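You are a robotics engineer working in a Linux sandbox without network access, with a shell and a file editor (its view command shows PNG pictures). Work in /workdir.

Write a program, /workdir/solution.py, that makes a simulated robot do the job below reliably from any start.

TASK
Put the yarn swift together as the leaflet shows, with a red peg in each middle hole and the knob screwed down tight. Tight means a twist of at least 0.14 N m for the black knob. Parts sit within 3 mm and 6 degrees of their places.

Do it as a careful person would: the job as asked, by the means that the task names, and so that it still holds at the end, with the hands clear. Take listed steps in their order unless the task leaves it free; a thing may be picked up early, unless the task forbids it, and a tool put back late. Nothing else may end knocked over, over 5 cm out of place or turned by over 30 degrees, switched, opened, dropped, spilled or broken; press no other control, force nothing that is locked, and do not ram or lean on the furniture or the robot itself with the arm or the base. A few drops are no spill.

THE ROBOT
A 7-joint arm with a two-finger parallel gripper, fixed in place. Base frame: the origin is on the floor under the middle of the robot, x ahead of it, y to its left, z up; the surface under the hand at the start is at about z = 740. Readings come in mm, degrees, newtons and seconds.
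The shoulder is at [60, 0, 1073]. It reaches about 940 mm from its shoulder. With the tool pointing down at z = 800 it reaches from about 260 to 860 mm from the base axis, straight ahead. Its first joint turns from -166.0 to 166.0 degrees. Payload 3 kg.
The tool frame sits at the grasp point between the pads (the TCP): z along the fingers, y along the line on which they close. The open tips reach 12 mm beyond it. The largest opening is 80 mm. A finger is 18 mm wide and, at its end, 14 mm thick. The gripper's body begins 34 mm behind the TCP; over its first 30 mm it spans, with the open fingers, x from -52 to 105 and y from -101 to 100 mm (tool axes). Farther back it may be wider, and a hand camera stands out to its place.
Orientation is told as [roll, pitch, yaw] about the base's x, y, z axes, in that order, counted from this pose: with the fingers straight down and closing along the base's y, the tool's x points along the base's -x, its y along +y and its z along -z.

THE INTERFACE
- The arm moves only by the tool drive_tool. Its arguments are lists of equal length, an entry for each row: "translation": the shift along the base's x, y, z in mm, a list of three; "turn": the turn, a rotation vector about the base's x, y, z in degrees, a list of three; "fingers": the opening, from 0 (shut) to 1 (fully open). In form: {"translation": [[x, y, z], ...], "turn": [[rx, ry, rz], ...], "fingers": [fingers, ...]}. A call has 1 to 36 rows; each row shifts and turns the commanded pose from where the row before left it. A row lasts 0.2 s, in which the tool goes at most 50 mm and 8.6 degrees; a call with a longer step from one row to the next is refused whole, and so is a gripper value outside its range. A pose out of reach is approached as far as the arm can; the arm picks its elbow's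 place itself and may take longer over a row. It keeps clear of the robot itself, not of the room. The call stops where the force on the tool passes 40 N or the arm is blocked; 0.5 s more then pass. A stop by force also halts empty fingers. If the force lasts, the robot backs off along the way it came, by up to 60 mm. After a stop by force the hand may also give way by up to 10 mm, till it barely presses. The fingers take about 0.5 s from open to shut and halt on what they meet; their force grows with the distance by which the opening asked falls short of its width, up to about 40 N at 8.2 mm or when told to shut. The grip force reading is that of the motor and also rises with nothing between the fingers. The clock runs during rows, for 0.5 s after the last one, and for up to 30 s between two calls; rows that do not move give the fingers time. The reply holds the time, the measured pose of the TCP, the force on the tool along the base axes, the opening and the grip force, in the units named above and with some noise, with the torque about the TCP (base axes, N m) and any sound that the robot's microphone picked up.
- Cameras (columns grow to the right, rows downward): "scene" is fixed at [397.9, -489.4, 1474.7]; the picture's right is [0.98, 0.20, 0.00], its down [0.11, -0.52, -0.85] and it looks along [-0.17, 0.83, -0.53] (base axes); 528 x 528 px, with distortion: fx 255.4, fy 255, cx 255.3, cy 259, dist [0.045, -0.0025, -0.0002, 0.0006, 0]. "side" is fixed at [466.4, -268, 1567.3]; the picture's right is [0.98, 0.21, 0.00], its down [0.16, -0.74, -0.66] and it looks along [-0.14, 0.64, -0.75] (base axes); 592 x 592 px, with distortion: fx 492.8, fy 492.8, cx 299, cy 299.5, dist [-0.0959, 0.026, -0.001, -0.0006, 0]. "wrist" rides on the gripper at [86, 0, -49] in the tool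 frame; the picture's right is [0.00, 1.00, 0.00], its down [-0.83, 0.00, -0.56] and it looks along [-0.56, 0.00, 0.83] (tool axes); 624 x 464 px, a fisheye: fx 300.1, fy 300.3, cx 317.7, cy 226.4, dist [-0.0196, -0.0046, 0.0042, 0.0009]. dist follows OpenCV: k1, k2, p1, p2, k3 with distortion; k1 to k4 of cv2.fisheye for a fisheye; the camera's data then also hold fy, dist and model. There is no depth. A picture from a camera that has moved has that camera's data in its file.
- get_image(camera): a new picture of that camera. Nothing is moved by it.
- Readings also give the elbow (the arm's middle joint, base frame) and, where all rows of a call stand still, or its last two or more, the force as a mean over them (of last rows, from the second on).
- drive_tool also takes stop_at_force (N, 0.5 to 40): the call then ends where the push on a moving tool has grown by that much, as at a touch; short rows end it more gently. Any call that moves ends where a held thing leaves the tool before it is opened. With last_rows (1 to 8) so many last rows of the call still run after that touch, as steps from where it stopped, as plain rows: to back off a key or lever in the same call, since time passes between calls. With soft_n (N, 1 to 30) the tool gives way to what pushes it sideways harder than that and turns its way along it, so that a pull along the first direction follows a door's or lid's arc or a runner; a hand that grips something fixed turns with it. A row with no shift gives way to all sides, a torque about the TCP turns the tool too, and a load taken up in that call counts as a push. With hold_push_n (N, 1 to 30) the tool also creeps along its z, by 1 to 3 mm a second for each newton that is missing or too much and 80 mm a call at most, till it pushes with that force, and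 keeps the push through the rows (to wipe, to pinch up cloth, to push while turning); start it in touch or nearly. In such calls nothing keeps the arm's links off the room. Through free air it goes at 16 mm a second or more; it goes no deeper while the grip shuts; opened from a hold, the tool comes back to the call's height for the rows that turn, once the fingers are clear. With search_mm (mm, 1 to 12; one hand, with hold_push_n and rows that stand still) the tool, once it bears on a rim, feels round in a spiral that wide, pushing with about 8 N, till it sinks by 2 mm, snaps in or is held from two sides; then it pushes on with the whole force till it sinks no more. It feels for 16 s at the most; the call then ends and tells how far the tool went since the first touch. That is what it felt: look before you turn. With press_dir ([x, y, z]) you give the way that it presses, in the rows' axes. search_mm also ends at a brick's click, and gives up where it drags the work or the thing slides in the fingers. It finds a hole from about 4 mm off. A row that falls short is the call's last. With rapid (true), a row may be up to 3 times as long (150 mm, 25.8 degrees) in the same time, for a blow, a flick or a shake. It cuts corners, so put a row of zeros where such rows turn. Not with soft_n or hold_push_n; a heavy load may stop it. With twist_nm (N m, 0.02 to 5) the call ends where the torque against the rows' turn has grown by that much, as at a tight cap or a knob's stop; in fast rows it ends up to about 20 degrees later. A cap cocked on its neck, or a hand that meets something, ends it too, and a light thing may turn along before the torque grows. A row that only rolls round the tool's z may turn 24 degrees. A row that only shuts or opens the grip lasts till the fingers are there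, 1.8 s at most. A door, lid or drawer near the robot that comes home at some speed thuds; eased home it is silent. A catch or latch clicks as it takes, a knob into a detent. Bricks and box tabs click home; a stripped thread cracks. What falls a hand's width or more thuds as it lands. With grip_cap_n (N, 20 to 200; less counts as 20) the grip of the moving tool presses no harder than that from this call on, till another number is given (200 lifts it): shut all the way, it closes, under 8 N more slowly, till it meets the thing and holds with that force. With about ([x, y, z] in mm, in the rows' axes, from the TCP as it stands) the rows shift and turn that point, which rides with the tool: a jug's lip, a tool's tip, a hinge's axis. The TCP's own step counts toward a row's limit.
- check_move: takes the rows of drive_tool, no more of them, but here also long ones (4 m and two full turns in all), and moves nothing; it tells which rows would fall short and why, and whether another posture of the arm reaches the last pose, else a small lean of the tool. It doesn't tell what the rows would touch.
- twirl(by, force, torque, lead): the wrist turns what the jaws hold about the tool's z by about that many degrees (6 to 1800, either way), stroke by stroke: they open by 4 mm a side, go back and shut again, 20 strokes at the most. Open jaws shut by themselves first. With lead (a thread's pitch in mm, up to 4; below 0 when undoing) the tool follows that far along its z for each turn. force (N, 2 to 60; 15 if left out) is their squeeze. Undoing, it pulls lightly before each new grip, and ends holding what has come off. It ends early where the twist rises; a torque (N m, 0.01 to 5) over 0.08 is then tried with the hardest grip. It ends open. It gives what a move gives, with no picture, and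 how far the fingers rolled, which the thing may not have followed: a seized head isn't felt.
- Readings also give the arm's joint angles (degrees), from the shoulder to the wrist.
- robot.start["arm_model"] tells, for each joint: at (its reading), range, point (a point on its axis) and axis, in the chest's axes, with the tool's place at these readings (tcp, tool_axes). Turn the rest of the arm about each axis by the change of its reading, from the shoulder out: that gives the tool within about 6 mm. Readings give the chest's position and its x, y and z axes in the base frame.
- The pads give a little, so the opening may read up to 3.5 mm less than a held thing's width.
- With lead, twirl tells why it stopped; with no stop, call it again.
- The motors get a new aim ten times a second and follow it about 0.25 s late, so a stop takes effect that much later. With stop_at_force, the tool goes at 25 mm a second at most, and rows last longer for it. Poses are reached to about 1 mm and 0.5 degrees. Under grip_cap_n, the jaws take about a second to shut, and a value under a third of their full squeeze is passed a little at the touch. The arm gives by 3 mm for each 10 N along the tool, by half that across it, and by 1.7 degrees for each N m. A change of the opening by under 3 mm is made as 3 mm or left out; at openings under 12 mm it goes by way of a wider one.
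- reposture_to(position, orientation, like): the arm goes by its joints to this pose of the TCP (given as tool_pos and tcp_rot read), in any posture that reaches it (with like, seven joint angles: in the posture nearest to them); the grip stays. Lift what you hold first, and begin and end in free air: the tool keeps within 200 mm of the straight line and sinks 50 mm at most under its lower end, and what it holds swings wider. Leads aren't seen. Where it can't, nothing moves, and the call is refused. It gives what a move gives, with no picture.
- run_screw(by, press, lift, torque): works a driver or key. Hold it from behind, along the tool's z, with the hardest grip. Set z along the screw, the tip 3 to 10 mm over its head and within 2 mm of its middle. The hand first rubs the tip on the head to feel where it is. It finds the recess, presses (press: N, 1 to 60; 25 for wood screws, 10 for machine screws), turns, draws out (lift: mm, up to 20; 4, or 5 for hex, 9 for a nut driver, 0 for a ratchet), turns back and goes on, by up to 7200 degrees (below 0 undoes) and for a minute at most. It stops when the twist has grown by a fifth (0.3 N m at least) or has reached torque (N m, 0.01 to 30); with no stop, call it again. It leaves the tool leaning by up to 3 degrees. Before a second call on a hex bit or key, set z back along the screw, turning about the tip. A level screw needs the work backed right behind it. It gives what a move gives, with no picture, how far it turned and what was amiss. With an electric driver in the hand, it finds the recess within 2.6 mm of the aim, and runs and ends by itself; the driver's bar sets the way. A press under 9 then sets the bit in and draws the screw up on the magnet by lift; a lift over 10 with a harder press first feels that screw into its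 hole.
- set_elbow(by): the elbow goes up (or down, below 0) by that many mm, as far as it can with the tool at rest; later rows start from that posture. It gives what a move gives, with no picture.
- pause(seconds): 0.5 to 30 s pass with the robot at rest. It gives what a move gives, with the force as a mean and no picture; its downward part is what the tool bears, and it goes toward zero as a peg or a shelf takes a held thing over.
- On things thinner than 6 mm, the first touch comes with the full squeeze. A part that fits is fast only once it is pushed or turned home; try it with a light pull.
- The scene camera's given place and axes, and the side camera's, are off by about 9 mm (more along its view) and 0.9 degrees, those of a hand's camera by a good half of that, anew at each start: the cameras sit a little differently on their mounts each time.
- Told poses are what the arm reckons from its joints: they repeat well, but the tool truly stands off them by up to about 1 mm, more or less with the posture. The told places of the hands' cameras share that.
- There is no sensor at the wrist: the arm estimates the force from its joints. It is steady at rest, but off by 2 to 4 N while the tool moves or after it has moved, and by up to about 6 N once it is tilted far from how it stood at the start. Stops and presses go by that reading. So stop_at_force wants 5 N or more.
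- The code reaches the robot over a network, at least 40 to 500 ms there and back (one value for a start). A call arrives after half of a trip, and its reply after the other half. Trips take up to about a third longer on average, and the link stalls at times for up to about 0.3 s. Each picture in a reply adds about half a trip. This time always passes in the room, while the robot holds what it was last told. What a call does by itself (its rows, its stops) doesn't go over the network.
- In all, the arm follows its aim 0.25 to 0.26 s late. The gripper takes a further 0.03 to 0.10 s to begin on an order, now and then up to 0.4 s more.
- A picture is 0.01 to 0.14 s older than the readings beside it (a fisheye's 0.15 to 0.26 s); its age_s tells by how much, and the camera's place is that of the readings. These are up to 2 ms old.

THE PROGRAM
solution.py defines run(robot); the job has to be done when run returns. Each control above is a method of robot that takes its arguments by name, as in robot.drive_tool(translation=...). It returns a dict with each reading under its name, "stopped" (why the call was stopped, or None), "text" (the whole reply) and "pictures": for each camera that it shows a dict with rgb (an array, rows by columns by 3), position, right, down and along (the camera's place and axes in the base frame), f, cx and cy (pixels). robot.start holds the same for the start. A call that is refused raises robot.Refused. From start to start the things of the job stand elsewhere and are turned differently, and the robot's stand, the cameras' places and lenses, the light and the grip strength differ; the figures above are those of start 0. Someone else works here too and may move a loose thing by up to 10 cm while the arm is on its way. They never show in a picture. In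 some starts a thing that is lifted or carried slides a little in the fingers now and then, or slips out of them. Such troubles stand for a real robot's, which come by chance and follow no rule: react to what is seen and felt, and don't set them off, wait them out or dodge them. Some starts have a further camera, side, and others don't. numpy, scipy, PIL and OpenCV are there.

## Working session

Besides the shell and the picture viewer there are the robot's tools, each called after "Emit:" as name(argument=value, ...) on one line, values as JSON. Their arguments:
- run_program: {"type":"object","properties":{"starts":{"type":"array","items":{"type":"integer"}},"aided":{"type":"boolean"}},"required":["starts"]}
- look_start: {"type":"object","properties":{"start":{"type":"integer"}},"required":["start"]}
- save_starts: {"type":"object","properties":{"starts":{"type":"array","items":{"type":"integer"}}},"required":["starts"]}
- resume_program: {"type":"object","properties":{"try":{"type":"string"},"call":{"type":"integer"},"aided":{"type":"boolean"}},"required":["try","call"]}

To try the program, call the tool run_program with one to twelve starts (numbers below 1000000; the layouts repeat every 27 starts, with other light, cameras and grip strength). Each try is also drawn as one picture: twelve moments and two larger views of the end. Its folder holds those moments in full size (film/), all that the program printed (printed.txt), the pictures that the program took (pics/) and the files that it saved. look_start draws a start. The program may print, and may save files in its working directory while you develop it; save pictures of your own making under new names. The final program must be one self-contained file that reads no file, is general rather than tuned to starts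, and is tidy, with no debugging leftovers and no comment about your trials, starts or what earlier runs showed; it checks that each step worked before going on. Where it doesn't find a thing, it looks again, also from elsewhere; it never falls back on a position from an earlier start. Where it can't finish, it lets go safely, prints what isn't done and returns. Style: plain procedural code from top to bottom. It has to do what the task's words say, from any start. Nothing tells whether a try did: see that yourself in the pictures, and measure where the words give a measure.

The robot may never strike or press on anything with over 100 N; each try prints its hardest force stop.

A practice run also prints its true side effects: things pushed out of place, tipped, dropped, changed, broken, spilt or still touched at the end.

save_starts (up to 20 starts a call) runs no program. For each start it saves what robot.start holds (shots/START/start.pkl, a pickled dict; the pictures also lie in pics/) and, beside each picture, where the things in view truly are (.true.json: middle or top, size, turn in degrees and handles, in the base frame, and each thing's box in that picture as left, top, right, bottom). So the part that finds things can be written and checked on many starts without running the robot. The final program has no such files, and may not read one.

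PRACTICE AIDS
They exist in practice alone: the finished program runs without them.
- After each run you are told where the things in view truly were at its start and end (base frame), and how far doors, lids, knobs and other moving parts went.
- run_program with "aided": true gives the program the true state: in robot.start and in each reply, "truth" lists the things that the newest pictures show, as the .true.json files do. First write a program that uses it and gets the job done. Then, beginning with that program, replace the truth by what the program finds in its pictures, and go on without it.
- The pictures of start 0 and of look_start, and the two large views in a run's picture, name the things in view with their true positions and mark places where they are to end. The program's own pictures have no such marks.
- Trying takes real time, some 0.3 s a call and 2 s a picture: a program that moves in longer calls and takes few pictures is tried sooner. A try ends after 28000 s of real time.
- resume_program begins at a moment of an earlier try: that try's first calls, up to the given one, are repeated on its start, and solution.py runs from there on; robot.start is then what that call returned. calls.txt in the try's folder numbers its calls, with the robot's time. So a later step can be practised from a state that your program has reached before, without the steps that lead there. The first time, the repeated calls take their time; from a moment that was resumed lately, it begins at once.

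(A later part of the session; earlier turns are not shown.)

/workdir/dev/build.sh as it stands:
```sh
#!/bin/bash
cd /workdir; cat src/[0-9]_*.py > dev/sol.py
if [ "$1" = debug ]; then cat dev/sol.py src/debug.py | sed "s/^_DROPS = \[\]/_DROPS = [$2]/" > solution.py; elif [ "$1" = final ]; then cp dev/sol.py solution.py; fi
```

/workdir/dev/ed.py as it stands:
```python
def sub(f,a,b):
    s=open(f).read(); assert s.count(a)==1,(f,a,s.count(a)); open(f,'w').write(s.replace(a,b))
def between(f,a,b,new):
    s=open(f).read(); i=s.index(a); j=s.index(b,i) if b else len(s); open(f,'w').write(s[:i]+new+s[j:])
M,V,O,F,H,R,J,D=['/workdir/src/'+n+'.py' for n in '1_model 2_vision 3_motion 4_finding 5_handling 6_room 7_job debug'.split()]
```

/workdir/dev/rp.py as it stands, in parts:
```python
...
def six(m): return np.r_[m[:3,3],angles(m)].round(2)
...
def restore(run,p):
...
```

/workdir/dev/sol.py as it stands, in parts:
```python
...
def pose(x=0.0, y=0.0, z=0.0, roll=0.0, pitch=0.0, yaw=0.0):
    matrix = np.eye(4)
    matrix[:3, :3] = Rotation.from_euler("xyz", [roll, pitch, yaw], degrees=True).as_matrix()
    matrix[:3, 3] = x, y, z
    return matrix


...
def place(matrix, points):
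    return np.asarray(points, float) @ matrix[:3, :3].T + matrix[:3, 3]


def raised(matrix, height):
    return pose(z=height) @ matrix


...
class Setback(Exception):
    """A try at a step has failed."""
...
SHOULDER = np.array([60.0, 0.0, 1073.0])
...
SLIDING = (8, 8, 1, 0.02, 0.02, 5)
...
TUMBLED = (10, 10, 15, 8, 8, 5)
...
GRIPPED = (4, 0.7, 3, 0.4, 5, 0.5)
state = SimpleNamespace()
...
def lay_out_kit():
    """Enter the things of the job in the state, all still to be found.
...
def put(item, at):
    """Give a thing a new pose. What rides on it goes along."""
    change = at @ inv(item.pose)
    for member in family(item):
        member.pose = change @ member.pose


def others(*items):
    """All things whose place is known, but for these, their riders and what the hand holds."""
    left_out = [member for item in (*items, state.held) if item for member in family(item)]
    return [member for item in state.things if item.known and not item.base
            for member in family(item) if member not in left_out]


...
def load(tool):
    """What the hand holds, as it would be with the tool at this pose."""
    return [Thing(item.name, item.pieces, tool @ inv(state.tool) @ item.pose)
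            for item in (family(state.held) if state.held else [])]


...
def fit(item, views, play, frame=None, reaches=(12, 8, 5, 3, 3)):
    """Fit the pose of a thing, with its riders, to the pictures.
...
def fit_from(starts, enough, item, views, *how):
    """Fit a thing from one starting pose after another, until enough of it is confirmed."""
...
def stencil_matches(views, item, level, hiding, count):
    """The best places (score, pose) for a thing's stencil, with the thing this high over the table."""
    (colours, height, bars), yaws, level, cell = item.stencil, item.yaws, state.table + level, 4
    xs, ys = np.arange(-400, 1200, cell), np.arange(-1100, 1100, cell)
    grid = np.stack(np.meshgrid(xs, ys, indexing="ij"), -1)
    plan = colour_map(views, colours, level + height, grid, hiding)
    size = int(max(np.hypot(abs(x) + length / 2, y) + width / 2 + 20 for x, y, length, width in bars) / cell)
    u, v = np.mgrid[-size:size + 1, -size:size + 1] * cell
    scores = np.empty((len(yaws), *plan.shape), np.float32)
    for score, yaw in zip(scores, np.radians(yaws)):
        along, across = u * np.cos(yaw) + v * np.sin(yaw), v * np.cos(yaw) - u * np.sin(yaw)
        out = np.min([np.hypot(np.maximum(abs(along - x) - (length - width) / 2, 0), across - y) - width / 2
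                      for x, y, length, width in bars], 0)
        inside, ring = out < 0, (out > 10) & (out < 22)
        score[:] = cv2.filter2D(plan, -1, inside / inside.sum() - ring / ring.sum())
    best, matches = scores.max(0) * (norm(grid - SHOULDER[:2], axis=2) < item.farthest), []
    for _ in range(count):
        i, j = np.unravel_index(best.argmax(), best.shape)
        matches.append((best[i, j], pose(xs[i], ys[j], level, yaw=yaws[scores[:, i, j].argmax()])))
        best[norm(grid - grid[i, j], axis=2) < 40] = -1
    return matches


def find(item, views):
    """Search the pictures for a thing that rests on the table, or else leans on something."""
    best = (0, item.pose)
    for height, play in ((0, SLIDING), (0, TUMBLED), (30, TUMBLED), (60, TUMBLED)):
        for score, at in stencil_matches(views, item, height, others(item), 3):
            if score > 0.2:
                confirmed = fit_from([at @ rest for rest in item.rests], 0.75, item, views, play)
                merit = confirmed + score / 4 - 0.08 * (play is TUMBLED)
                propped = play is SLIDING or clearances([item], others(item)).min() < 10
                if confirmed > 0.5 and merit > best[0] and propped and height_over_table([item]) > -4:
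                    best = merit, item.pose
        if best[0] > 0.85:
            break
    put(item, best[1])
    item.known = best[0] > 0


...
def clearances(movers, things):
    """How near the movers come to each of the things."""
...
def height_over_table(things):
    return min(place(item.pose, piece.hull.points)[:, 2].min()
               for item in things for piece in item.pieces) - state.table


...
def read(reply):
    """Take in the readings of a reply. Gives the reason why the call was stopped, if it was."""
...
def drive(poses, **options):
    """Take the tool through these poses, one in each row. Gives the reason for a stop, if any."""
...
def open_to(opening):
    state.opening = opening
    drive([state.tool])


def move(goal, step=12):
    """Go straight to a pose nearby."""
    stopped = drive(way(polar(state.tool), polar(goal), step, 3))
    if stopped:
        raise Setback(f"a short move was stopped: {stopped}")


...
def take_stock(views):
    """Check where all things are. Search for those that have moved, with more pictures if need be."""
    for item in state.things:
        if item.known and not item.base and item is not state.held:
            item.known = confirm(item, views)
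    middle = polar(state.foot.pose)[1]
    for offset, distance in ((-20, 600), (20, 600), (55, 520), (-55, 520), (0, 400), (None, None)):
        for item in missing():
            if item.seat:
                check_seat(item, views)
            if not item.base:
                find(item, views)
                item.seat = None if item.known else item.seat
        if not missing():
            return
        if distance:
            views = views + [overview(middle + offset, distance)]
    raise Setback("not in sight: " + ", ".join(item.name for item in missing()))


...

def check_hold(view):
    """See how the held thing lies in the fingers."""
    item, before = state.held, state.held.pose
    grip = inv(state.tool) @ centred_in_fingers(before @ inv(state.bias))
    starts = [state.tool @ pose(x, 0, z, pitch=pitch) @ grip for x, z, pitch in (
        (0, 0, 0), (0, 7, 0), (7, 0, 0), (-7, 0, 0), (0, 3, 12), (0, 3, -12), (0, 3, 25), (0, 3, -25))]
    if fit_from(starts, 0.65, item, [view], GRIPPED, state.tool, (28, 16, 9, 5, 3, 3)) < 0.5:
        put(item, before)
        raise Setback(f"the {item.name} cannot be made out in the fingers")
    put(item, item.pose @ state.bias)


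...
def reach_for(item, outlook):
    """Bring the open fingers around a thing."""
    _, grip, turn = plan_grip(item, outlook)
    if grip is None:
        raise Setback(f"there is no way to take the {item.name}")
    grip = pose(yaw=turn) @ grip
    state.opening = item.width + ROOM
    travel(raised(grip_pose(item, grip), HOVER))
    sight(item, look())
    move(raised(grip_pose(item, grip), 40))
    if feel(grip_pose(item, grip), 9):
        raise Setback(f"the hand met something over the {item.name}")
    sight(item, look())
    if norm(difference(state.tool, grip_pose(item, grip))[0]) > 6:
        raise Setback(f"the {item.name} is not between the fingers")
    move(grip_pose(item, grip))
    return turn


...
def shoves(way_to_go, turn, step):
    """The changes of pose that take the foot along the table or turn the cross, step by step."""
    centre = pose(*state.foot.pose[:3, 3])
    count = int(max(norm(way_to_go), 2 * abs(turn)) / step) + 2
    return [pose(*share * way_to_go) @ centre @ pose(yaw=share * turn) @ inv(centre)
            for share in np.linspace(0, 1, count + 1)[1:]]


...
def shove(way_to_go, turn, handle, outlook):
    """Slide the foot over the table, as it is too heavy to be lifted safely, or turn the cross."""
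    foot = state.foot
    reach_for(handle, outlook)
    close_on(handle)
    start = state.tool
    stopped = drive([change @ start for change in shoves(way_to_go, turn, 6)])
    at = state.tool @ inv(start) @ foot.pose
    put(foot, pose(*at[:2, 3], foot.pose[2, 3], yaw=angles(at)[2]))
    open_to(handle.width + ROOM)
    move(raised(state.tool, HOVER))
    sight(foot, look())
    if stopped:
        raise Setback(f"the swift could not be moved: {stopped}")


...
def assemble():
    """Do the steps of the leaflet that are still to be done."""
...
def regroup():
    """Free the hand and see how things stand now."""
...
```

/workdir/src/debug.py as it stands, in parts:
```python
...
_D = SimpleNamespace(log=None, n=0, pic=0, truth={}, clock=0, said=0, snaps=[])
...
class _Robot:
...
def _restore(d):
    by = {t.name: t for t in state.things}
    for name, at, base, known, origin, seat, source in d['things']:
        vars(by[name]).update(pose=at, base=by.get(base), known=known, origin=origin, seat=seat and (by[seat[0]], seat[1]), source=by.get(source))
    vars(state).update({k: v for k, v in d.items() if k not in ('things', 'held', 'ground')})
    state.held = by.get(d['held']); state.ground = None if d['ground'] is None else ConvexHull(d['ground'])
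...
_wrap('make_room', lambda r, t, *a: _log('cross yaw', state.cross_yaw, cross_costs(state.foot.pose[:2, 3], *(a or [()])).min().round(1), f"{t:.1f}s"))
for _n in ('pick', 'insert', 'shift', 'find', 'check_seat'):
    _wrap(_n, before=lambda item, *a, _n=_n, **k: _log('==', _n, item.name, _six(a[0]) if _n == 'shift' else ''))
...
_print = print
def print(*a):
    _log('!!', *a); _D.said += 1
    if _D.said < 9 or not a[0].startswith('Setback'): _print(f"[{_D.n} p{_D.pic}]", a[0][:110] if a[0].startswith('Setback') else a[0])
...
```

View /workdir/view/p.png

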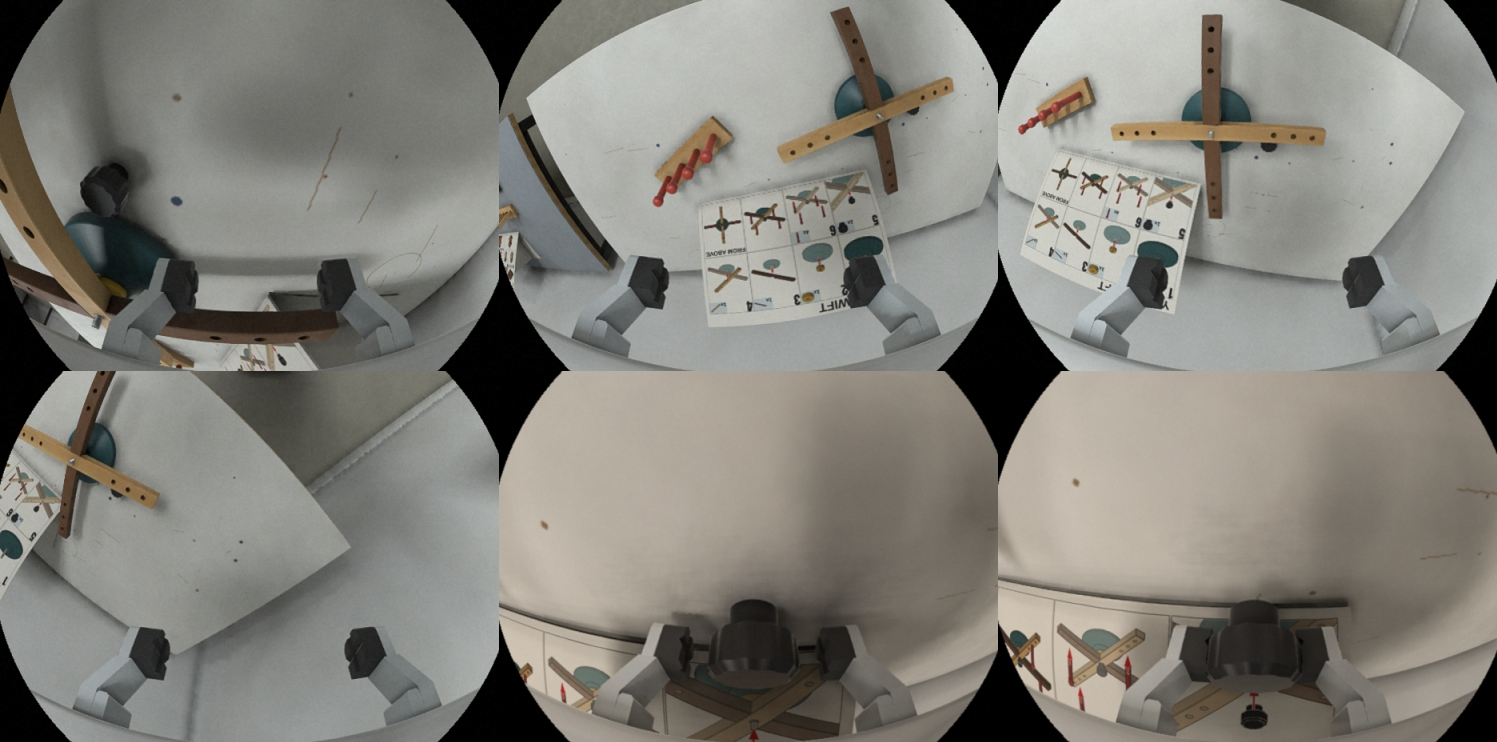

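```bash
cd /workdir; dev/py - <<'E'
from ed import *
sub(V,'''    best, matches = scores.max(0) * (norm(grid - SHOULDER[:2], axis=2) < item.farthest), []
    for _ in range(count):
''','''    best, matches = scores.max(0) * (norm(grid - SHOULDER[:2], axis=2) < item.farthest), []
    if hiding:
        # The parts of a kit lie near one another.
        apart = np.min([norm(grid - other.pose[:2, 3], axis=2) for other in hiding], 0)
        best *= np.interp(apart, (200, 500), (1, 0.6))
    for _ in range(count):
''')
between(V,'def find(item, views):',None,'') if False else None
s=open(V).read(); i=s.index('def find(item, views):')
s=s[:i]+'''def is_propped(item):
    """Whether a thing is near enough to another to rest on it. Nothing stays up on the steep leaflet."""
    aloft = height_over_table([item]) > 5
    props = [other for other in others(item) if not (aloft and other is state.leaflet)]
    return bool(props) and clearances([item], props).min() < 10


def find(item, views, demand=0.5):
    """Search the pictures for a thing that rests on the table, or else leans on something.

    It counts as found where its outline and its stencil together earn more merit than is demanded.
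    """
    best = (demand, item.pose)
    for height, play in ((0, SLIDING), (0, TUMBLED), (30, TUMBLED), (60, TUMBLED)):
        for score, at in stencil_matches(views, item, height, others(item), 5):
            if score > 0.2:
                confirmed = fit_from([at @ rest for rest in item.rests], 0.75, item, views, play)
                merit = confirmed + score / 4 - 0.08 * (play is TUMBLED)
                rests = height_over_table([item]) > -4 and (play is SLIDING or is_propped(item))
                if confirmed > 0.5 and merit > best[0] and rests:
                    best = merit, item.pose
        if best[0] > 0.85:
            break
    put(item, best[1])
    item.known = best[0] > demand
'''
open(V,'w').write(s)
sub(F,'''    """Check where all things are. Search for those that have moved, with more pictures if need be."""''',
'''    """Check where all things are. Search for those that have moved, with more pictures until it is sure."""''')
sub(F,'''    for offset, distance in ((-20, 600), (20, 600), (55, 520), (-55, 520), (0, 400), (None, None)):
''','''    for demand, offset, distance in ((0.8, -20, 600), (0.8, 20, 600), (0.7, 55, 520), (0.7, -55, 520),
                                     (0.6, 0, 400), (0.5, None, None)):
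''')
sub(F,"                find(item, views)\n                item.seat","                find(item, views, demand)\n                item.seat")
sub(F,'''def check_hold(view):
    """See how the held thing lies in the fingers."""
''','''def see_hold(view):
    """See how the held thing lies in the fingers. Tells whether it can be made out."""
''')
sub(F,'''    if fit_from(starts, 0.65, item, [view], GRIPPED, state.tool, (28, 16, 9, 5, 3, 3)) < 0.5:
        put(item, before)
        raise Setback(f"the {item.name} cannot be made out in the fingers")
    put(item, item.pose @ state.bias)
''','''    seen = fit_from(starts, 0.65, item, [view], GRIPPED, state.tool, (28, 16, 9, 5, 3, 3)) > 0.5
    put(item, item.pose @ state.bias if seen else before)
    return seen


def check_hold(view):
    if not see_hold(view):
        raise Setback(f"the {state.held.name} cannot be made out in the fingers")
''')
sub(H,'''    check_hold(view)
    if lay_flat:
''','''    if see_hold(view) and lay_flat:
''')
E
sed -i "s/for _n in ('pick', 'insert', 'shift', 'find', 'check_seat'):/for _n in ('pick', 'insert', 'shift', 'find', 'check_seat'):/" src/debug.py
dev/build.sh
cat > dev/refind.py <<'E'
"""replay all find calls of some runs"""
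import sys,re,time,os
from multiprocessing import Pool
from rp import *
def jobs(pre):
    for d in sorted(glob.glob(f'/workdir/runs/{pre}*')):
        if not os.path.exists(d+'/snaps.pkl'): continue
        L=open(d+'/log.txt').read().split('\n'); seen=set(); first=None; last=0
        for i,l in enumerate(L):
            m=re.match(r'\[(\d+) p(\d+) \d+s\] (.*)',l)
            if not m: continue
            p=int(m[2])
            if m[3].startswith('== regroup'): start=p
            if m[3].startswith('calibrate'): cal=p
            if m[3].startswith('== find'):
                name=m[3][8:].strip()
                if name in('leaflet','peg block') and cal==p and start==0: qs=[p-2,p-1,p]; nxt=p+3
                elif cal==p: qs=[p-4,p-3,p-2]; nxt=p+1
                else: qs=list(range(max(start+1,p-3),p+1)); nxt=p+1
                if len(seen)<9: seen.add((p,name)); yield d.split('/')[-1],name,qs,nxt
def one(j):
    run,name,qs,nxt=j
    try:
        views=[restore(run,q) for q in qs]; restore(run,nxt)
    except Exception as e: return j,None
    state.held=None
    it={t.name:t for t in state.things}[name]; was=it.pose; ok=it.known
    it.known=False; it.base=None
    log=[]; f0=sol.fit_from; s0=sol.stencil_matches
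    t=time.process_time(); find(it,views,0.5); t=time.process_time()-t
    if not it.known: return j,('none',ok,round(t))
    at=it.pose; q=fit(it,views,SLIDING); it.known=False; find(it,views,0.8)
    return j,(round(float(norm(place(at,(0,0,10))-place(was,(0,0,10))))),round(q,2),it.known,six(at)[:3].round().tolist(),round(t))
if __name__=='__main__':
    J=[j for pre in sys.argv[1:] for j in jobs(pre)]
    with Pool(os.cpu_count()) as P: R=P.map(one,J,1)
    print(len(R),'finds')
    for j,r in R:
        if r is None or r[0]=='none' or r[0]>6 or not r[2] or r[-1]>6: print(j,r)
E
nproc; time OMP_NUM_THREADS=1 OPENBLAS_NUM_THREADS=1 dev/py dev/refind.py 034 035 039 2>&1 | tail -40
```

```text
2
149 finds
('034_start82', 'foot', [28, 29, 30, 31], 32) (0, np.float64(0.88), np.True_, [408.0, 521.0, 741.0], 8)
('035_start60', 'foot', [8, 9, 10, 11], 12) (0, np.float64(0.96), np.True_, [550.0, 458.0, 740.0], 8)
('035_start88', 'dark arm', [35, 36, 37, 38], 39) ('none', False, 5)
('035_start88', 'dark arm', [36, 37, 38, 39], 40) ('none', False, 6)
('035_start88', 'dark arm', [37, 38, 39, 40], 41) ('none', False, 6)
('035_start88', 'dark arm', [38, 39, 40, 41], 42) ('none', False, 6)
('039_start95', 'knob', [32, 33, 34, 35], 36) (508, np.float64(0.85), np.True_, [325.0, 575.0, 740.0], 2)
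real	4m51.509s
user	9m10.777s
sys	0m8.298s
```

```bash
cd /workdir; dev/py - <<'E'
from ed import *
sub(H,'''    if grip is None:
        raise Setback(f"there is no way''','''    if grip is None:
        item.known = False
        raise Setback(f"there is no way''')
E
for r in 039_start97 039_start99 039_start100 026_start65; do echo "== $r"; grep -B5 "has slipped" runs/$r/log.txt | grep "> drive\|route" | tail -3 | sed 's/  */ /g' | cut -c1-210; grep -A40 "has slipped" runs/$r/log.txt | grep -A8 "== find" | grep "fit" | head -2 | cut -c1-120; done
```

```text
== 039_start97
[101 p25 162s] > drive 6 [536.6, 147.0, 786.4] [0.2, 0.3, 133.7] F [0.1, -0.2, -1.8] gap 29.9 
[103 p26 163s] route [[498, 17, 786, 0, 117], [498, 17, 861, 0, 117], [631, 34, 863, 0, 51], [631, 34, 863, 0, 51]] 0.1s
[104 p26 165s] > drive 16 [536.4, 147.1, 845.2] [0.1, 0.4, 133.7] F [0.4, -0.2, -0.2] gap 0.0 {'stopped': 'stopped in row 4: the held thing left the tool; the commanded pose is now the measured one', 'stopped i
[116 p30 182s]    fit pale arm 4  q 0.97 [561.04 122.95 739.98   0.    -0.   133.12] 
[116 p30 182s]    fit pale arm 4  q 0.70 [537.09 148.46 740.07   0.    -0.   133.11] 
== 039_start99
[44 p11 86s] > drive 1 [306.0, 771.1, 757.4] [0.0, -9.9, 89.7] F [-1.0, 0.8, -0.4] gap 56.0 
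[45 p11 88s] > drive 1 [305.9, 771.1, 757.5] [0.0, -9.9, 89.7] F [-1.1, 0.9, -0.4] gap 36.0 
[46 p11 90s] > drive 6 [306.8, 771.4, 788.2] [0.0, -9.9, 89.6] F [-1.0, 0.2, -2.0] gap 0.0 {'stopped': 'stopped in row 6: the held thing left the tool; the commanded pose is now the measured one', 'stopped in r
[58 p15 109s]    fit collar 4  q 0.93 [306.2  771.11 740.15   0.     0.     2.62] 
== 039_start100
[31 p8 64s] > drive 6 [126.5, 730.8, 787.3] [-0.2, 0.0, 75.2] F [1.1, 0.5, -2.4] gap 35.9 
[33 p9 65s] route [[734, 85, 787, 0, -10], [734, 85, 787, 0, -10], [628, 47, 863, 1, 36], [628, 47, 863, 1, 36]] 0.1s
[34 p9 67s] > drive 21 [174.3, 713.5, 795.8] [-0.3, 0.0, 76.1] F [-0.8, -0.4, 0.6] gap 0.0 {'stopped': 'stopped in row 3: the held thing left the tool; the commanded pose is now the measured one', 'stopped in r
[46 p13 87s]    fit collar 4  q 0.95 [132.04 727.75 740.05   0.     0.    -2.02] 
== 026_start65
[101 p25 165s] > drive 6 [598.7, 166.9, 786.7] [-0.3, 0.0, 155.5] F [-0.5, 0.2, -0.9] gap 29.6 
[103 p26 166s] route [[564, 17, 786, 0, 138], [564, 17, 861, 0, 138], [704, 49, 862, 0, 41], [704, 49, 862, 0, 41]] 0.2s
[104 p26 169s] > drive 23 [601.1, 188.8, 862.6] [-0.3, 0.0, 151.6] F [0.3, 0.5, 0.0] gap 0.0 {'stopped': 'stopped in row 7: the held thing left the tool; the commanded pose is now the measured one', 'stopped in
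[116 p30 186s]    fit pale arm 4  q 0.98 [659.23 139.11 739.46   0.     0.   154.74] 
[116 p30 186s]    fit pale arm 4  q 0.70 [690.85 124.13 739.55   0.    -0.   154.71] 
```

```bash
cd /workdir
dev/build.sh debug; awk 'length>120{print FILENAME": "FNR": "length}' src/[0-9]*.py
```

```text
(no output)
```

Emit:
run_program(starts=[95,96,103,104,105,106,107,108,109,110,111,112])

```text
start 95: the program ran to its end; ended at 581 s after 328 calls; force stops 0; side effects: none; picture: runs/040_start95/film.png
truly, at the start (base frame, mm): swift foot middle [397.0, 487.0, 781.0], turned -137.0 degrees; brass collar middle [497.0, 423.0, 747.0], turned 144.0 degrees; dark lower arm middle [162.0, 445.0, 750.0], turned -39.0 degrees; pale upper arm middle [569.0, 128.0, 750.0], turned -45.0 degrees; red peg middle [626.0, 262.0, 799.0], turned -16.0 degrees; red peg middle [674.0, 248.0, 799.0], turned -16.0 degrees; red peg middle [722.0, 235.0, 799.0], turned -16.0 degrees; red peg middle [770.0, 221.0, 799.0], turned -16.0 degrees; black knob middle [373.0, 661.0, 755.0], turned -115.0 degrees
truly, at the end (base frame, mm): swift foot middle [397.0, 487.0, 781.0], turned -138.0 degrees; brass collar middle [396.0, 487.0, 781.0], turned 91.0 degrees; dark lower arm middle [397.0, 487.0, 798.0], turned -120.0 degrees; pale upper arm middle [396.0, 488.0, 798.0], turned 150.0 degrees; red peg middle [271.0, 560.0, 847.0], turned -75.0 degrees; red peg middle [470.0, 613.0, 847.0], turned 15.0 degrees; red peg middle [324.0, 362.0, 847.0], turned 15.0 degrees; red peg middle [522.0, 415.0, 847.0], turned -1.0 degrees; black knob middle [397.0, 487.0, 825.0], turned -4.0 degrees
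[328 p84] The yarn swift is put together.
calls 328 pics 84 clock 581 cpu 35

start 96: the program ran to its end; ended at 545 s after 288 calls; force stops 0; side effects: none; picture: runs/040_start96/film.png
truly, at the start (base frame, mm): swift foot middle [421.0, 412.0, 781.0], turned 134.0 degrees; brass collar middle [198.0, 522.0, 747.0], turned 6.0 degrees; dark lower arm middle [233.0, 721.0, 750.0], turned -151.0 degrees; pale upper arm middle [512.0, 154.0, 750.0], turned 136.0 degrees; red peg middle [692.0, 390.0, 799.0], turned -72.0 degrees; red peg middle [707.0, 342.0, 799.0], turned -72.0 degrees; red peg middle [722.0, 294.0, 799.0], turned -72.0 degrees; red peg middle [737.0, 246.0, 799.0], turned -72.0 degrees; black knob middle [508.0, 630.0, 755.0], turned -50.0 degrees
truly, at the end (base frame, mm): swift foot middle [420.0, 413.0, 781.0], turned 133.0 degrees; brass collar middle [420.0, 413.0, 781.0], turned -27.0 degrees; dark lower arm middle [420.0, 413.0, 798.0], turned 15.0 degrees; pale upper arm middle [420.0, 412.0, 798.0], turned 105.0 degrees; red peg middle [280.0, 375.0, 847.0], turned -30.0 degrees; red peg middle [382.0, 553.0, 847.0], turned -120.0 degrees; red peg middle [457.0, 272.0, 847.0], turned -120.0 degrees; red peg middle [560.0, 450.0, 847.0], turned -15.0 degrees; black knob middle [420.0, 413.0, 825.0], turned -18.0 degrees
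[288 p72] The yarn swift is put together.
calls 288 pics 72 clock 545 cpu 31

start 103: the program ran to its end; ended at 639 s after 354 calls; force stops 0; side effects: none; picture: runs/040_start103/film.png
truly, at the start (base frame, mm): swift foot middle [630.0, 522.0, 781.0], turned -97.0 degrees; brass collar middle [549.0, 386.0, 747.0], turned 76.0 degrees; dark lower arm middle [196.0, 592.0, 750.0], turned 142.0 degrees; pale upper arm middle [716.0, 157.0, 750.0], turned 130.0 degrees; red peg middle [755.0, 319.0, 799.0], turned -39.0 degrees; red peg middle [794.0, 288.0, 799.0], turned -39.0 degrees; red peg middle [833.0, 257.0, 799.0], turned -39.0 degrees; red peg middle [873.0, 226.0, 799.0], turned -39.0 degrees; black knob middle [251.0, 671.0, 755.0], turned 21.0 degrees
truly, at the end (base frame, mm): swift foot middle [479.0, 491.0, 781.0], turned -99.0 degrees; brass collar middle [479.0, 491.0, 781.0], turned 57.0 degrees; dark lower arm middle [479.0, 491.0, 798.0], turned 6.0 degrees; pale upper arm middle [479.0, 491.0, 798.0], turned -84.0 degrees; red peg middle [335.0, 477.0, 847.0], turned -40.0 degrees; red peg middle [465.0, 635.0, 847.0], turned -129.0 degrees; red peg middle [493.0, 347.0, 847.0], turned -39.0 degrees; red peg middle [623.0, 506.0, 847.0], turned 34.0 degrees; black knob middle [479.0, 491.0, 825.0], turned 4.0 degrees
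[354 p90] The yarn swift is put together.
calls 354 pics 90 clock 639 cpu 40

start 104: the program ran to its end; ended at 586 s after 313 calls; force stops 0; side effects: none; picture: runs/040_start104/film.png
truly, at the start (base frame, mm): swift foot middle [319.0, 496.0, 781.0], turned 46.0 degrees; brass collar middle [387.0, 615.0, 747.0], turned -74.0 degrees; dark lower arm middle [423.0, 418.0, 750.0], turned -131.0 degrees; pale upper arm middle [513.0, 125.0, 750.0], turned 151.0 degrees; red peg middle [651.0, 255.0, 799.0], turned -31.0 degrees; red peg middle [694.0, 229.0, 799.0], turned -31.0 degrees; red peg middle [737.0, 203.0, 799.0], turned -31.0 degrees; red peg middle [780.0, 177.0, 799.0], turned -31.0 degrees; black knob middle [350.0, 699.0, 755.0], turned -142.0 degrees
truly, at the end (base frame, mm): swift foot middle [318.0, 494.0, 781.0], turned 46.0 degrees; brass collar middle [318.0, 494.0, 781.0], turned -65.0 degrees; dark lower arm middle [318.0, 494.0, 798.0], turned -145.0 degrees; pale upper arm middle [317.0, 494.0, 798.0], turned -56.0 degrees; red peg middle [236.0, 614.0, 847.0], turned -101.0 degrees; red peg middle [199.0, 411.0, 847.0], turned -10.0 degrees; red peg middle [437.0, 577.0, 847.0], turned -10.0 degrees; red peg middle [399.0, 374.0, 847.0], turned -41.0 degrees; black knob middle [318.0, 494.0, 825.0], turned -130.0 degrees
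[313 p79] The yarn swift is put together.
calls 313 pics 79 clock 586 cpu 33

start 105: the program ran to its end; ended at 642 s after 329 calls; force stops 0; side effects: none; picture: runs/040_start105/film.png
truly, at the start (base frame, mm): swift foot middle [677.0, 437.0, 781.0], turned -160.0 degrees; brass collar middle [458.0, 533.0, 747.0], turned -77.0 degrees; dark lower arm middle [279.0, 465.0, 750.0], turned -44.0 degrees; pale upper arm middle [590.0, 131.0, 750.0], turned -50.0 degrees; red peg middle [752.0, 291.0, 799.0], turned -50.0 degrees; red peg middle [784.0, 252.0, 799.0], turned -50.0 degrees; red peg middle [816.0, 214.0, 799.0], turned -50.0 degrees; red peg middle [847.0, 175.0, 799.0], turned -50.0 degrees; black knob middle [419.0, 613.0, 755.0], turned -154.0 degrees
truly, at the end (base frame, mm): swift foot middle [573.0, 406.0, 781.0], turned -157.0 degrees; brass collar middle [574.0, 406.0, 781.0], turned -93.0 degrees; dark lower arm middle [573.0, 406.0, 798.0], turned 175.0 degrees; pale upper arm middle [573.0, 407.0, 798.0], turned -95.0 degrees; red peg middle [429.0, 418.0, 847.0], turned -50.0 degrees; red peg middle [586.0, 551.0, 847.0], turned -140.0 degrees; red peg middle [560.0, 263.0, 847.0], turned -140.0 degrees; red peg middle [718.0, 396.0, 847.0], turned -4.0 degrees; black knob middle [573.0, 406.0, 825.0], turned -169.0 degrees
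[76 p19] Setback: the dark arm has slipped out of the fingers
[329 p83] The yarn swift is put together.
calls 329 pics 83 clock 641 cpu 37

start 106: the program ran to its end; ended at 593 s after 346 calls; force stops 1, the hardest at 40 N; side effects: none; picture: runs/040_start106/film.png
truly, at the start (base frame, mm): swift foot middle [666.0, 387.0, 781.0], turned -122.0 degrees; brass collar middle [480.0, 636.0, 747.0], turned -41.0 degrees; dark lower arm middle [361.0, 399.0, 750.0], turned -36.0 degrees; pale upper arm middle [660.0, 87.0, 750.0], turned 137.0 degrees; red peg middle [708.0, 214.0, 799.0], turned -47.0 degrees; red peg middle [742.0, 177.0, 799.0], turned -47.0 degrees; red peg middle [776.0, 140.0, 799.0], turned -47.0 degrees; red peg middle [810.0, 104.0, 799.0], turned -47.0 degrees; black knob middle [501.0, 507.0, 755.0], turned -129.0 degrees
truly, at the end (base frame, mm): swift foot middle [609.0, 359.0, 781.0], turned -122.0 degrees; brass collar middle [609.0, 359.0, 781.0], turned -47.0 degrees; dark lower arm middle [609.0, 359.0, 798.0], turned -11.0 degrees; pale upper arm middle [609.0, 359.0, 798.0], turned 79.0 degrees; red peg middle [467.0, 388.0, 847.0], turned -56.0 degrees; red peg middle [636.0, 501.0, 847.0], turned 34.0 degrees; red peg middle [581.0, 217.0, 847.0], turned -146.0 degrees; red peg middle [751.0, 331.0, 847.0], turned -11.0 degrees; black knob middle [609.0, 359.0, 824.0], turned 173.0 degrees
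[35 p9] Setback: the swift could not be moved: stopped in row 6: the force on the tool passed its limit at 40 N (the r
[346 p88] The yarn swift is put together.
calls 346 pics 88 clock 593 cpu 36

start 107: the program ran to its end; ended at 602 s after 334 calls; force stops 0; side effects: none; picture: runs/040_start107/film.png
truly, at the start (base frame, mm): swift foot middle [560.0, 507.0, 781.0], turned 58.0 degrees; brass collar middle [426.0, 636.0, 747.0], turned -170.0 degrees; dark lower arm middle [282.0, 408.0, 750.0], turned -46.0 degrees; pale upper arm middle [622.0, 326.0, 750.0], turned -128.0 degrees; red peg middle [676.0, 233.0, 799.0], turned -80.0 degrees; red peg middle [685.0, 184.0, 799.0], turned -80.0 degrees; red peg middle [693.0, 135.0, 799.0], turned -80.0 degrees; red peg middle [702.0, 86.0, 799.0], turned -80.0 degrees; black knob middle [241.0, 566.0, 755.0], turned -180.0 degrees; peg block middle [689.0, 160.0, 749.0], turned -80.0 degrees
truly, at the end (base frame, mm): swift foot middle [486.0, 475.0, 781.0], turned 53.0 degrees; brass collar middle [486.0, 475.0, 781.0], turned -146.0 degrees; dark lower arm middle [486.0, 475.0, 798.0], turned -165.0 degrees; pale upper arm middle [486.0, 475.0, 798.0], turned -75.0 degrees; red peg middle [448.0, 615.0, 847.0], turned -120.0 degrees; red peg middle [346.0, 437.0, 847.0], turned -30.0 degrees; red peg middle [626.0, 512.0, 847.0], turned -29.0 degrees; red peg middle [524.0, 335.0, 847.0], turned -104.0 degrees; black knob middle [486.0, 475.0, 825.0], turned 178.0 degrees
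[125 p32] Setback: the knob is no longer where it was
[334 p85] The yarn swift is put together.
calls 334 pics 85 clock 602 cpu 36

start 108: the program ran to its end; ended at 637 s after 338 calls; force stops 0; side effects: none; picture: runs/040_start108/film.png
truly, at the start (base frame, mm): swift foot middle [425.0, 527.0, 781.0], turned -67.0 degrees; brass collar middle [296.0, 423.0, 747.0], turned 20.0 degrees; dark lower arm middle [58.0, 621.0, 750.0], turned -28.0 degrees; pale upper arm middle [465.0, 198.0, 750.0], turned -38.0 degrees; red peg middle [563.0, 327.0, 799.0], turned -7.0 degrees; red peg middle [613.0, 321.0, 799.0], turned -7.0 degrees; red peg middle [662.0, 316.0, 799.0], turned -7.0 degrees; red peg middle [712.0, 310.0, 799.0], turned -7.0 degrees; black knob middle [286.0, 597.0, 755.0], turned -119.0 degrees; peg block middle [638.0, 319.0, 749.0], turned -7.0 degrees
truly, at the end (base frame, mm): swift foot middle [424.0, 526.0, 781.0], turned -67.0 degrees; brass collar middle [425.0, 527.0, 781.0], turned 65.0 degrees; dark lower arm middle [424.0, 526.0, 798.0], turned 0.0 degrees; pale upper arm middle [424.0, 526.0, 798.0], turned -90.0 degrees; red peg middle [279.0, 526.0, 847.0], turned -45.0 degrees; red peg middle [423.0, 671.0, 847.0], turned 46.0 degrees; red peg middle [425.0, 381.0, 847.0], turned -135.0 degrees; red peg middle [569.0, 527.0, 847.0], turned 29.0 degrees; black knob middle [424.0, 526.0, 825.0], turned -117.0 degrees
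[338 p86] The yarn swift is put together.
calls 338 pics 86 clock 637 cpu 35

start 109: the program ran to its end; ended at 631 s after 317 calls; force stops 0; side effects: none; picture: runs/040_start109/film.png
truly, at the start (base frame, mm): swift foot middle [454.0, 612.0, 781.0], turned -69.0 degrees; brass collar middle [282.0, 589.0, 747.0], turned 49.0 degrees; dark lower arm middle [242.0, 512.0, 750.0], turned -45.0 degrees; pale upper arm middle [556.0, 213.0, 750.0], turned 124.0 degrees; red peg middle [735.0, 339.0, 799.0], turned -26.0 degrees; red peg middle [780.0, 317.0, 799.0], turned -26.0 degrees; red peg middle [825.0, 295.0, 799.0], turned -26.0 degrees; red peg middle [869.0, 272.0, 799.0], turned -26.0 degrees; black knob middle [210.0, 439.0, 755.0], turned -176.0 degrees
truly, at the end (base frame, mm): swift foot middle [407.0, 522.0, 781.0], turned -74.0 degrees; brass collar middle [407.0, 522.0, 781.0], turned 32.0 degrees; dark lower arm middle [407.0, 522.0, 798.0], turned -11.0 degrees; pale upper arm middle [407.0, 522.0, 798.0], turned 79.0 degrees; red peg middle [265.0, 549.0, 847.0], turned -55.0 degrees; red peg middle [434.0, 665.0, 847.0], turned -146.0 degrees; red peg middle [380.0, 379.0, 847.0], turned -40.0 degrees; red peg middle [550.0, 496.0, 847.0], turned 19.0 degrees; black knob middle [407.0, 522.0, 825.0], turned -160.0 degrees
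[317 p79] The yarn swift is put together.
calls 317 pics 79 clock 631 cpu 35

start 110: the program ran to its end; ended at 601 s after 307 calls; force stops 0; side effects: none; picture: runs/040_start110/film.png
truly, at the start (base frame, mm): swift foot middle [541.0, 521.0, 781.0], turned -130.0 degrees; brass collar middle [130.0, 499.0, 747.0], turned -17.0 degrees; dark lower arm middle [179.0, 601.0, 750.0], turned 125.0 degrees; pale upper arm middle [654.0, 131.0, 750.0], turned -50.0 degrees; red peg middle [692.0, 411.0, 799.0], turned -66.0 degrees; red peg middle [713.0, 365.0, 799.0], turned -66.0 degrees; red peg middle [734.0, 320.0, 799.0], turned -66.0 degrees; red peg middle [754.0, 274.0, 799.0], turned -66.0 degrees; black knob middle [257.0, 697.0, 755.0], turned -8.0 degrees
truly, at the end (base frame, mm): swift foot middle [481.0, 490.0, 781.0], turned -129.0 degrees; brass collar middle [482.0, 490.0, 781.0], turned -61.0 degrees; dark lower arm middle [482.0, 490.0, 798.0], turned 5.0 degrees; pale upper arm middle [482.0, 490.0, 798.0], turned -85.0 degrees; red peg middle [338.0, 477.0, 847.0], turned -40.0 degrees; red peg middle [468.0, 634.0, 847.0], turned -130.0 degrees; red peg middle [495.0, 345.0, 847.0], turned -130.0 degrees; red peg middle [626.0, 504.0, 847.0], turned -24.0 degrees; black knob middle [481.0, 490.0, 825.0], turned -23.0 degrees
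[307 p77] The yarn swift is put together.
calls 307 pics 77 clock 600 cpu 33

start 111: the program ran to its end; ended at 723 s after 353 calls; force stops 0; side effects: none; picture: runs/040_start111/film.png
truly, at the start (base frame, mm): swift foot middle [463.0, 571.0, 781.0], turned 61.0 degrees; brass collar middle [384.0, 365.0, 747.0], turned -79.0 degrees; dark lower arm middle [302.0, 327.0, 750.0], turned -51.0 degrees; pale upper arm middle [666.0, 79.0, 750.0], turned 118.0 degrees; red peg middle [772.0, 301.0, 799.0], turned -63.0 degrees; red peg middle [794.0, 256.0, 799.0], turned -63.0 degrees; red peg middle [817.0, 212.0, 799.0], turned -63.0 degrees; red peg middle [840.0, 167.0, 799.0], turned -63.0 degrees; black knob middle [302.0, 504.0, 755.0], turned 178.0 degrees; peg block middle [806.0, 234.0, 749.0], turned -63.0 degrees; leaflet middle [769.0, 577.0, 873.0], turned -42.0 degrees
truly, at the end (base frame, mm): swift foot middle [431.0, 526.0, 781.0], turned 58.0 degrees; brass collar middle [431.0, 526.0, 781.0], turned -74.0 degrees; dark lower arm middle [431.0, 526.0, 798.0], turned 0.0 degrees; pale upper arm middle [431.0, 526.0, 798.0], turned 90.0 degrees; red peg middle [286.0, 527.0, 847.0], turned -45.0 degrees; red peg middle [431.0, 671.0, 847.0], turned -135.0 degrees; red peg middle [430.0, 380.0, 847.0], turned -135.0 degrees; red peg middle [575.0, 525.0, 847.0], turned -14.0 degrees; black knob middle [431.0, 526.0, 825.0], turned -173.0 degrees
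[353 p90] The yarn swift is put together.
calls 353 pics 90 clock 723 cpu 37

start 112: the program ran to its end; ended at 671 s after 315 calls; force stops 0; side effects: none; picture: runs/040_start112/film.png
truly, at the start (base frame, mm): swift foot middle [462.0, 454.0, 781.0], turned 156.0 degrees; brass collar middle [234.0, 381.0, 747.0], turned 147.0 degrees; dark lower arm middle [245.0, 466.0, 750.0], turned -47.0 degrees; pale upper arm middle [590.0, 135.0, 750.0], turned -59.0 degrees; red peg middle [659.0, 401.0, 799.0], turned -53.0 degrees; red peg middle [689.0, 361.0, 799.0], turned -53.0 degrees; red peg middle [720.0, 321.0, 799.0], turned -53.0 degrees; red peg middle [750.0, 282.0, 799.0], turned -53.0 degrees; black knob middle [307.0, 743.0, 755.0], turned -3.0 degrees
truly, at the end (base frame, mm): swift foot middle [461.0, 454.0, 781.0], turned 156.0 degrees; brass collar middle [461.0, 454.0, 781.0], turned 178.0 degrees; dark lower arm middle [461.0, 454.0, 798.0], turned -160.0 degrees; pale upper arm middle [461.0, 454.0, 798.0], turned -70.0 degrees; red peg middle [325.0, 403.0, 847.0], turned -25.0 degrees; red peg middle [410.0, 590.0, 847.0], turned -114.0 degrees; red peg middle [597.0, 505.0, 847.0], turned -25.0 degrees; red peg middle [511.0, 317.0, 847.0], turned -84.0 degrees; black knob middle [461.0, 454.0, 825.0], turned -12.0 degrees
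[315 p80] The yarn swift is put together.
calls 315 pics 80 clock 670 cpu 32
```

```bash
cd /workdir; dev/lg 040_start106 28 34 170 | grep -v route; for r in runs/0{34,39,40}_*; do awk '/== shove/{s=1;n=0} s&&/> drive/{n++; if(n==5)a=$0; if(n==6){print a; print $0; s=0}}' $r/log.txt; done | sed 's/  */ /g; s/.*> drive//' | cut -c1-90 | paste - - | awk 'NR<=8' ; cat > dev/exp_resume.py <<'E'

def run(robot):
    _D.log = open('log.txt', 'w'); _D.drops = []
    R = _Robot(robot)
    vars(state).update(robot=R); lay_out_kit()
    _restore({q: s for n, q, s in _pk.load(open(f'/workdir/runs/{RUN}/snaps.pkl', 'rb'))}[PIC])
    state.held = None; state.setbacks = 1
    read(R.pause(seconds=0.5))
    while state.setbacks < 8:
        try:
            regroup(); assemble(); print("The yarn swift is put together."); break
        except (Setback, robot.Refused) as trouble:
            print(f"Setback: {trouble}"); state.setbacks += 1
    _pk.dump(_D.snaps, open('snaps.pkl', 'wb'))
E
(cat dev/sol.py src/debug.py; echo "RUN,PIC='039_start95',31"; cat dev/exp_resume.py) > solution.py
```

```text
[28 p8 50s] fit foot 1 q 0.88 [665.17 386.76 739.88 0. -0. 1.11] 
[29 p8 51s] > drive 1 [665.4, 386.9, 803.7] [-0.1, -0.3, 136.1] F [0.5, -0.6, 2.2] gap 29.6 
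[30 p8 52s] > drive 1 [665.5, 386.7, 803.6] [0.0, -0.3, 136.2] F [0.5, -0.8, 2.1] gap 9.9 
[31 p8 54s] > drive 12 [651.1, 374.1, 803.0] [0.0, -0.3, 136.2] F [-3.2, -3.4, 3.3] gap 9.9 {'stopped': 'row 6: the force on the tool passed its limit at 40 N (the readin
[32 p8 55s] > drive 1 [651.1, 374.1, 803.0] [0.0, -0.3, 136.2] F [0.9, -0.8, 1.4] gap 29.9 {'stops so far': '1, the hardest at 40 N'}
[33 p8 57s] > drive 6 [651.8, 374.2, 863.5] [0.0, -0.3, 136.2] F [-0.4, -1.2, 0.3] gap 29.9 {'stops so far': '1, the hardest at 40 N'}
 1 [535.9, 514.1, 803.8] [0.0, -0.4, 148.5] F [1.8, 2.7, 0.1] gap 9.9 	 11 [506.3, 469.9, 801.9] [0.0, -0.4, 148.6] F [1.7, 4.8, -0.5] gap 9.9 
 1 [630.6, 521.6, 803.0] [-0.1, -0.1, 94.9] F [0.1, -2.5, -1.5] gap 9.9 	 27 [479.4, 492.2, 800.3] [0.0, 0.2, 94.7] F [3.9, -1.0, -1.3] gap 9.9 
 1 [676.7, 438.4, 803.6] [-0.1, -0.1, 103.6] F [0.3, -1.8, -1.3] gap 9.8 	 20 [573.4, 407.5, 800.9] [0.0, -0.1, 103.6] F [6.0, 0.3, -1.0] gap 10.0 
 1 [665.2, 386.3, 803.6] [0.1, 0.3, 117.1] F [2.6, 1.5, 0.6] gap 9.9 	 13 [605.1, 355.6, 801.7] [0.0, 0.2, 116.9] F [3.0, 2.6, 0.7] gap 9.9 
 8 [125.3, 505.6, 1150.1] [0.2, 0.0, 82.6] F [-0.7, 0.8, -1.8] gap 80.0 	 14 [426.5, 636.2, 815.5] [-0.3, -0.1, 61.7] F [-1.2, -1.1, 1.0] gap 56.0 
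 1 [453.0, 612.4, 803.8] [0.0, -0.1, 155.9] F [1.4, 1.7, -1.6] gap 9.8 	 18 [407.6, 521.6, 800.5] [0.0, -0.1, 155.9] F [5.1, 4.1, -6.9] gap 9.8 
 1 [541.4, 520.8, 804.4] [0.0, 0.1, 118.9] F [3.1, 2.6, -1.2] gap 9.8 	 11 [497.2, 490.8, 802.6] [0.0, -0.2, 118.5] F [4.0, 0.9, -0.1] gap 10.1 
 1 [462.0, 570.2, 804.3] [0.0, -0.3, 163.4] F [0.5, 0.4, -0.1] gap 9.7 	 12 [446.3, 511.8, 802.8] [0.0, -0.1, 163.8] F [0.4, 6.7, -0.5] gap 10.1 
```

Emit:
resume_program(try="039_start95", call=119)

```text
start 95: the program ran to its end; ended at 626 s after 232 calls; force stops 0; side effects: none; picture: runs/041_start95/film.png
truly, at the start (base frame, mm): swift foot middle [397.0, 487.0, 781.0], turned -137.0 degrees; brass collar middle [497.0, 423.0, 747.0], turned 144.0 degrees; dark lower arm middle [162.0, 445.0, 750.0], turned -39.0 degrees; pale upper arm middle [569.0, 128.0, 750.0], turned -45.0 degrees; red peg middle [626.0, 262.0, 799.0], turned -16.0 degrees; red peg middle [674.0, 248.0, 799.0], turned -16.0 degrees; red peg middle [722.0, 235.0, 799.0], turned -16.0 degrees; red peg middle [770.0, 221.0, 799.0], turned -16.0 degrees; black knob middle [373.0, 661.0, 755.0], turned -115.0 degrees
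truly, at the end (base frame, mm): swift foot middle [426.0, 279.0, 781.0], turned -139.0 degrees; brass collar middle [426.0, 280.0, 781.0], turned 92.0 degrees; dark lower arm middle [426.0, 279.0, 798.0], turned -120.0 degrees; pale upper arm middle [426.0, 279.0, 798.0], turned 150.0 degrees; red peg middle [300.0, 352.0, 847.0], turned -75.0 degrees; red peg middle [354.0, 154.0, 847.0], turned -165.0 degrees; red peg middle [499.0, 405.0, 847.0], turned 15.0 degrees; red peg middle [551.0, 206.0, 847.0], turned -2.0 degrees; black knob middle [426.0, 279.0, 824.0], turned -138.0 degrees
[232 p59] The yarn swift is put together.
```

```bash
cd /workdir; grep -m1 "== shove" runs/040_start106/log.txt; cat > dev/exp_shove.py <<'E'

def run(robot):
    _D.log = open('log.txt', 'w'); _D.drops = []
    R = _Robot(robot)
    vars(state).update(robot=R); lay_out_kit()
    _restore({q: s for n, q, s in _pk.load(open('/workdir/runs/040_start106/snaps.pkl', 'rb'))}[8])
    state.held = None; state.opening = 0
    read(R.pause(seconds=0.5))
    home = state.tool
    for lift, step in ((0, 6), (4, 6), (0, 4), (8, 6)):
        out = []
        for k in range(12):
            goal = pose(-45 * (1 - k % 2), -45 * (1 - k % 2)) @ home
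            start = state.tool; w = (goal - start)[:2, 3]
            up = raised(start, lift)
            s = drive([up] * bool(lift) + [c @ up for c in shoves(w, 0, step)])
            rep = R.pause(seconds=0.5); out.append((int(bool(s)), round(rep['wrist_force'][2])))
            if lift and not s: drive([raised(state.tool, -lift)])
            open_to(30); move(pose(0, 0, home[2, 3] - state.tool[2, 3]) @ state.tool); open_to(0)
        _print(lift, step, out)
    open_to(30); move(raised(state.tool, 60))
E
(cat dev/sol.py src/debug.py; cat dev/exp_shove.py) > solution.py
```

```text
[20 p6 35s] == shove [-45. -45.] 0.0 foot
```

Emit:
resume_program(try="040_start106", call=30)

```text
start 106: the program ran to its end; ended at 413 s after 266 calls; force stops 5, the hardest at 40 N; side effects: none; picture: runs/042_start106/film.png
truly, at the start (base frame, mm): swift foot middle [666.0, 387.0, 781.0], turned -122.0 degrees; brass collar middle [480.0, 636.0, 747.0], turned -41.0 degrees; dark lower arm middle [361.0, 399.0, 750.0], turned -36.0 degrees; pale upper arm middle [660.0, 87.0, 750.0], turned 137.0 degrees; red peg middle [708.0, 214.0, 799.0], turned -47.0 degrees; red peg middle [742.0, 177.0, 799.0], turned -47.0 degrees; red peg middle [776.0, 140.0, 799.0], turned -47.0 degrees; red peg middle [810.0, 104.0, 799.0], turned -47.0 degrees; black knob middle [501.0, 507.0, 755.0], turned -129.0 degrees
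truly, at the end (base frame, mm): swift foot middle [653.0, 394.0, 781.0], turned -125.0 degrees; brass collar middle [480.0, 636.0, 747.0], turned -41.0 degrees; dark lower arm middle [361.0, 399.0, 750.0], turned -36.0 degrees; pale upper arm middle [660.0, 87.0, 750.0], turned 137.0 degrees; red peg middle [708.0, 214.0, 799.0], turned -47.0 degrees; red peg middle [742.0, 177.0, 799.0], turned -47.0 degrees; red peg middle [776.0, 140.0, 799.0], turned -47.0 degrees; red peg middle [810.0, 104.0, 799.0], turned -47.0 degrees; black knob middle [501.0, 507.0, 755.0], turned -129.0 degrees; peg block middle [759.0, 159.0, 749.0], turned -47.0 degrees; leaflet middle [902.0, 569.0, 873.0], turned -43.0 degrees
0 6 [(0, 1), (1, 0), (0, 1), (0, 0), (0, -2), (1, 1), (0, 2), (1, 1), (0, 1), (0, -2), (0, -3), (1, 0)]
4 6 [(0, -14), (0, -11), (1, 1), (0, -16), (0, -13), (0, -17), (0, -17), (0, -17), (0, -17), (0, -17), (0, -10), (0, -11)]
0 4 [(0, 1), (0, -2), (0, 0), (0, -3), (0, 1), (0, -2), (0, 1), (0, 2), (0, 0), (0, 2), (0, 1), (0, 2)]
8 6 [(0, 0), (0, 2), (0, 2), (0, 1), (0, 2), (0, 2), (0, 0), (0, 2), (0, 2), (0, 1), (0, 2), (0, 2)]
```

```bash
cd /workdir; dev/py - <<'E'
from ed import *
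sub(R,"shoves(way_to_go, turn, 6)","shoves(way_to_go, turn, 3)")
E
rm -rf runs/02* runs/03[0-3]_* ; dev/build.sh debug "'knob','peg'"
```

```text
(no output)
```

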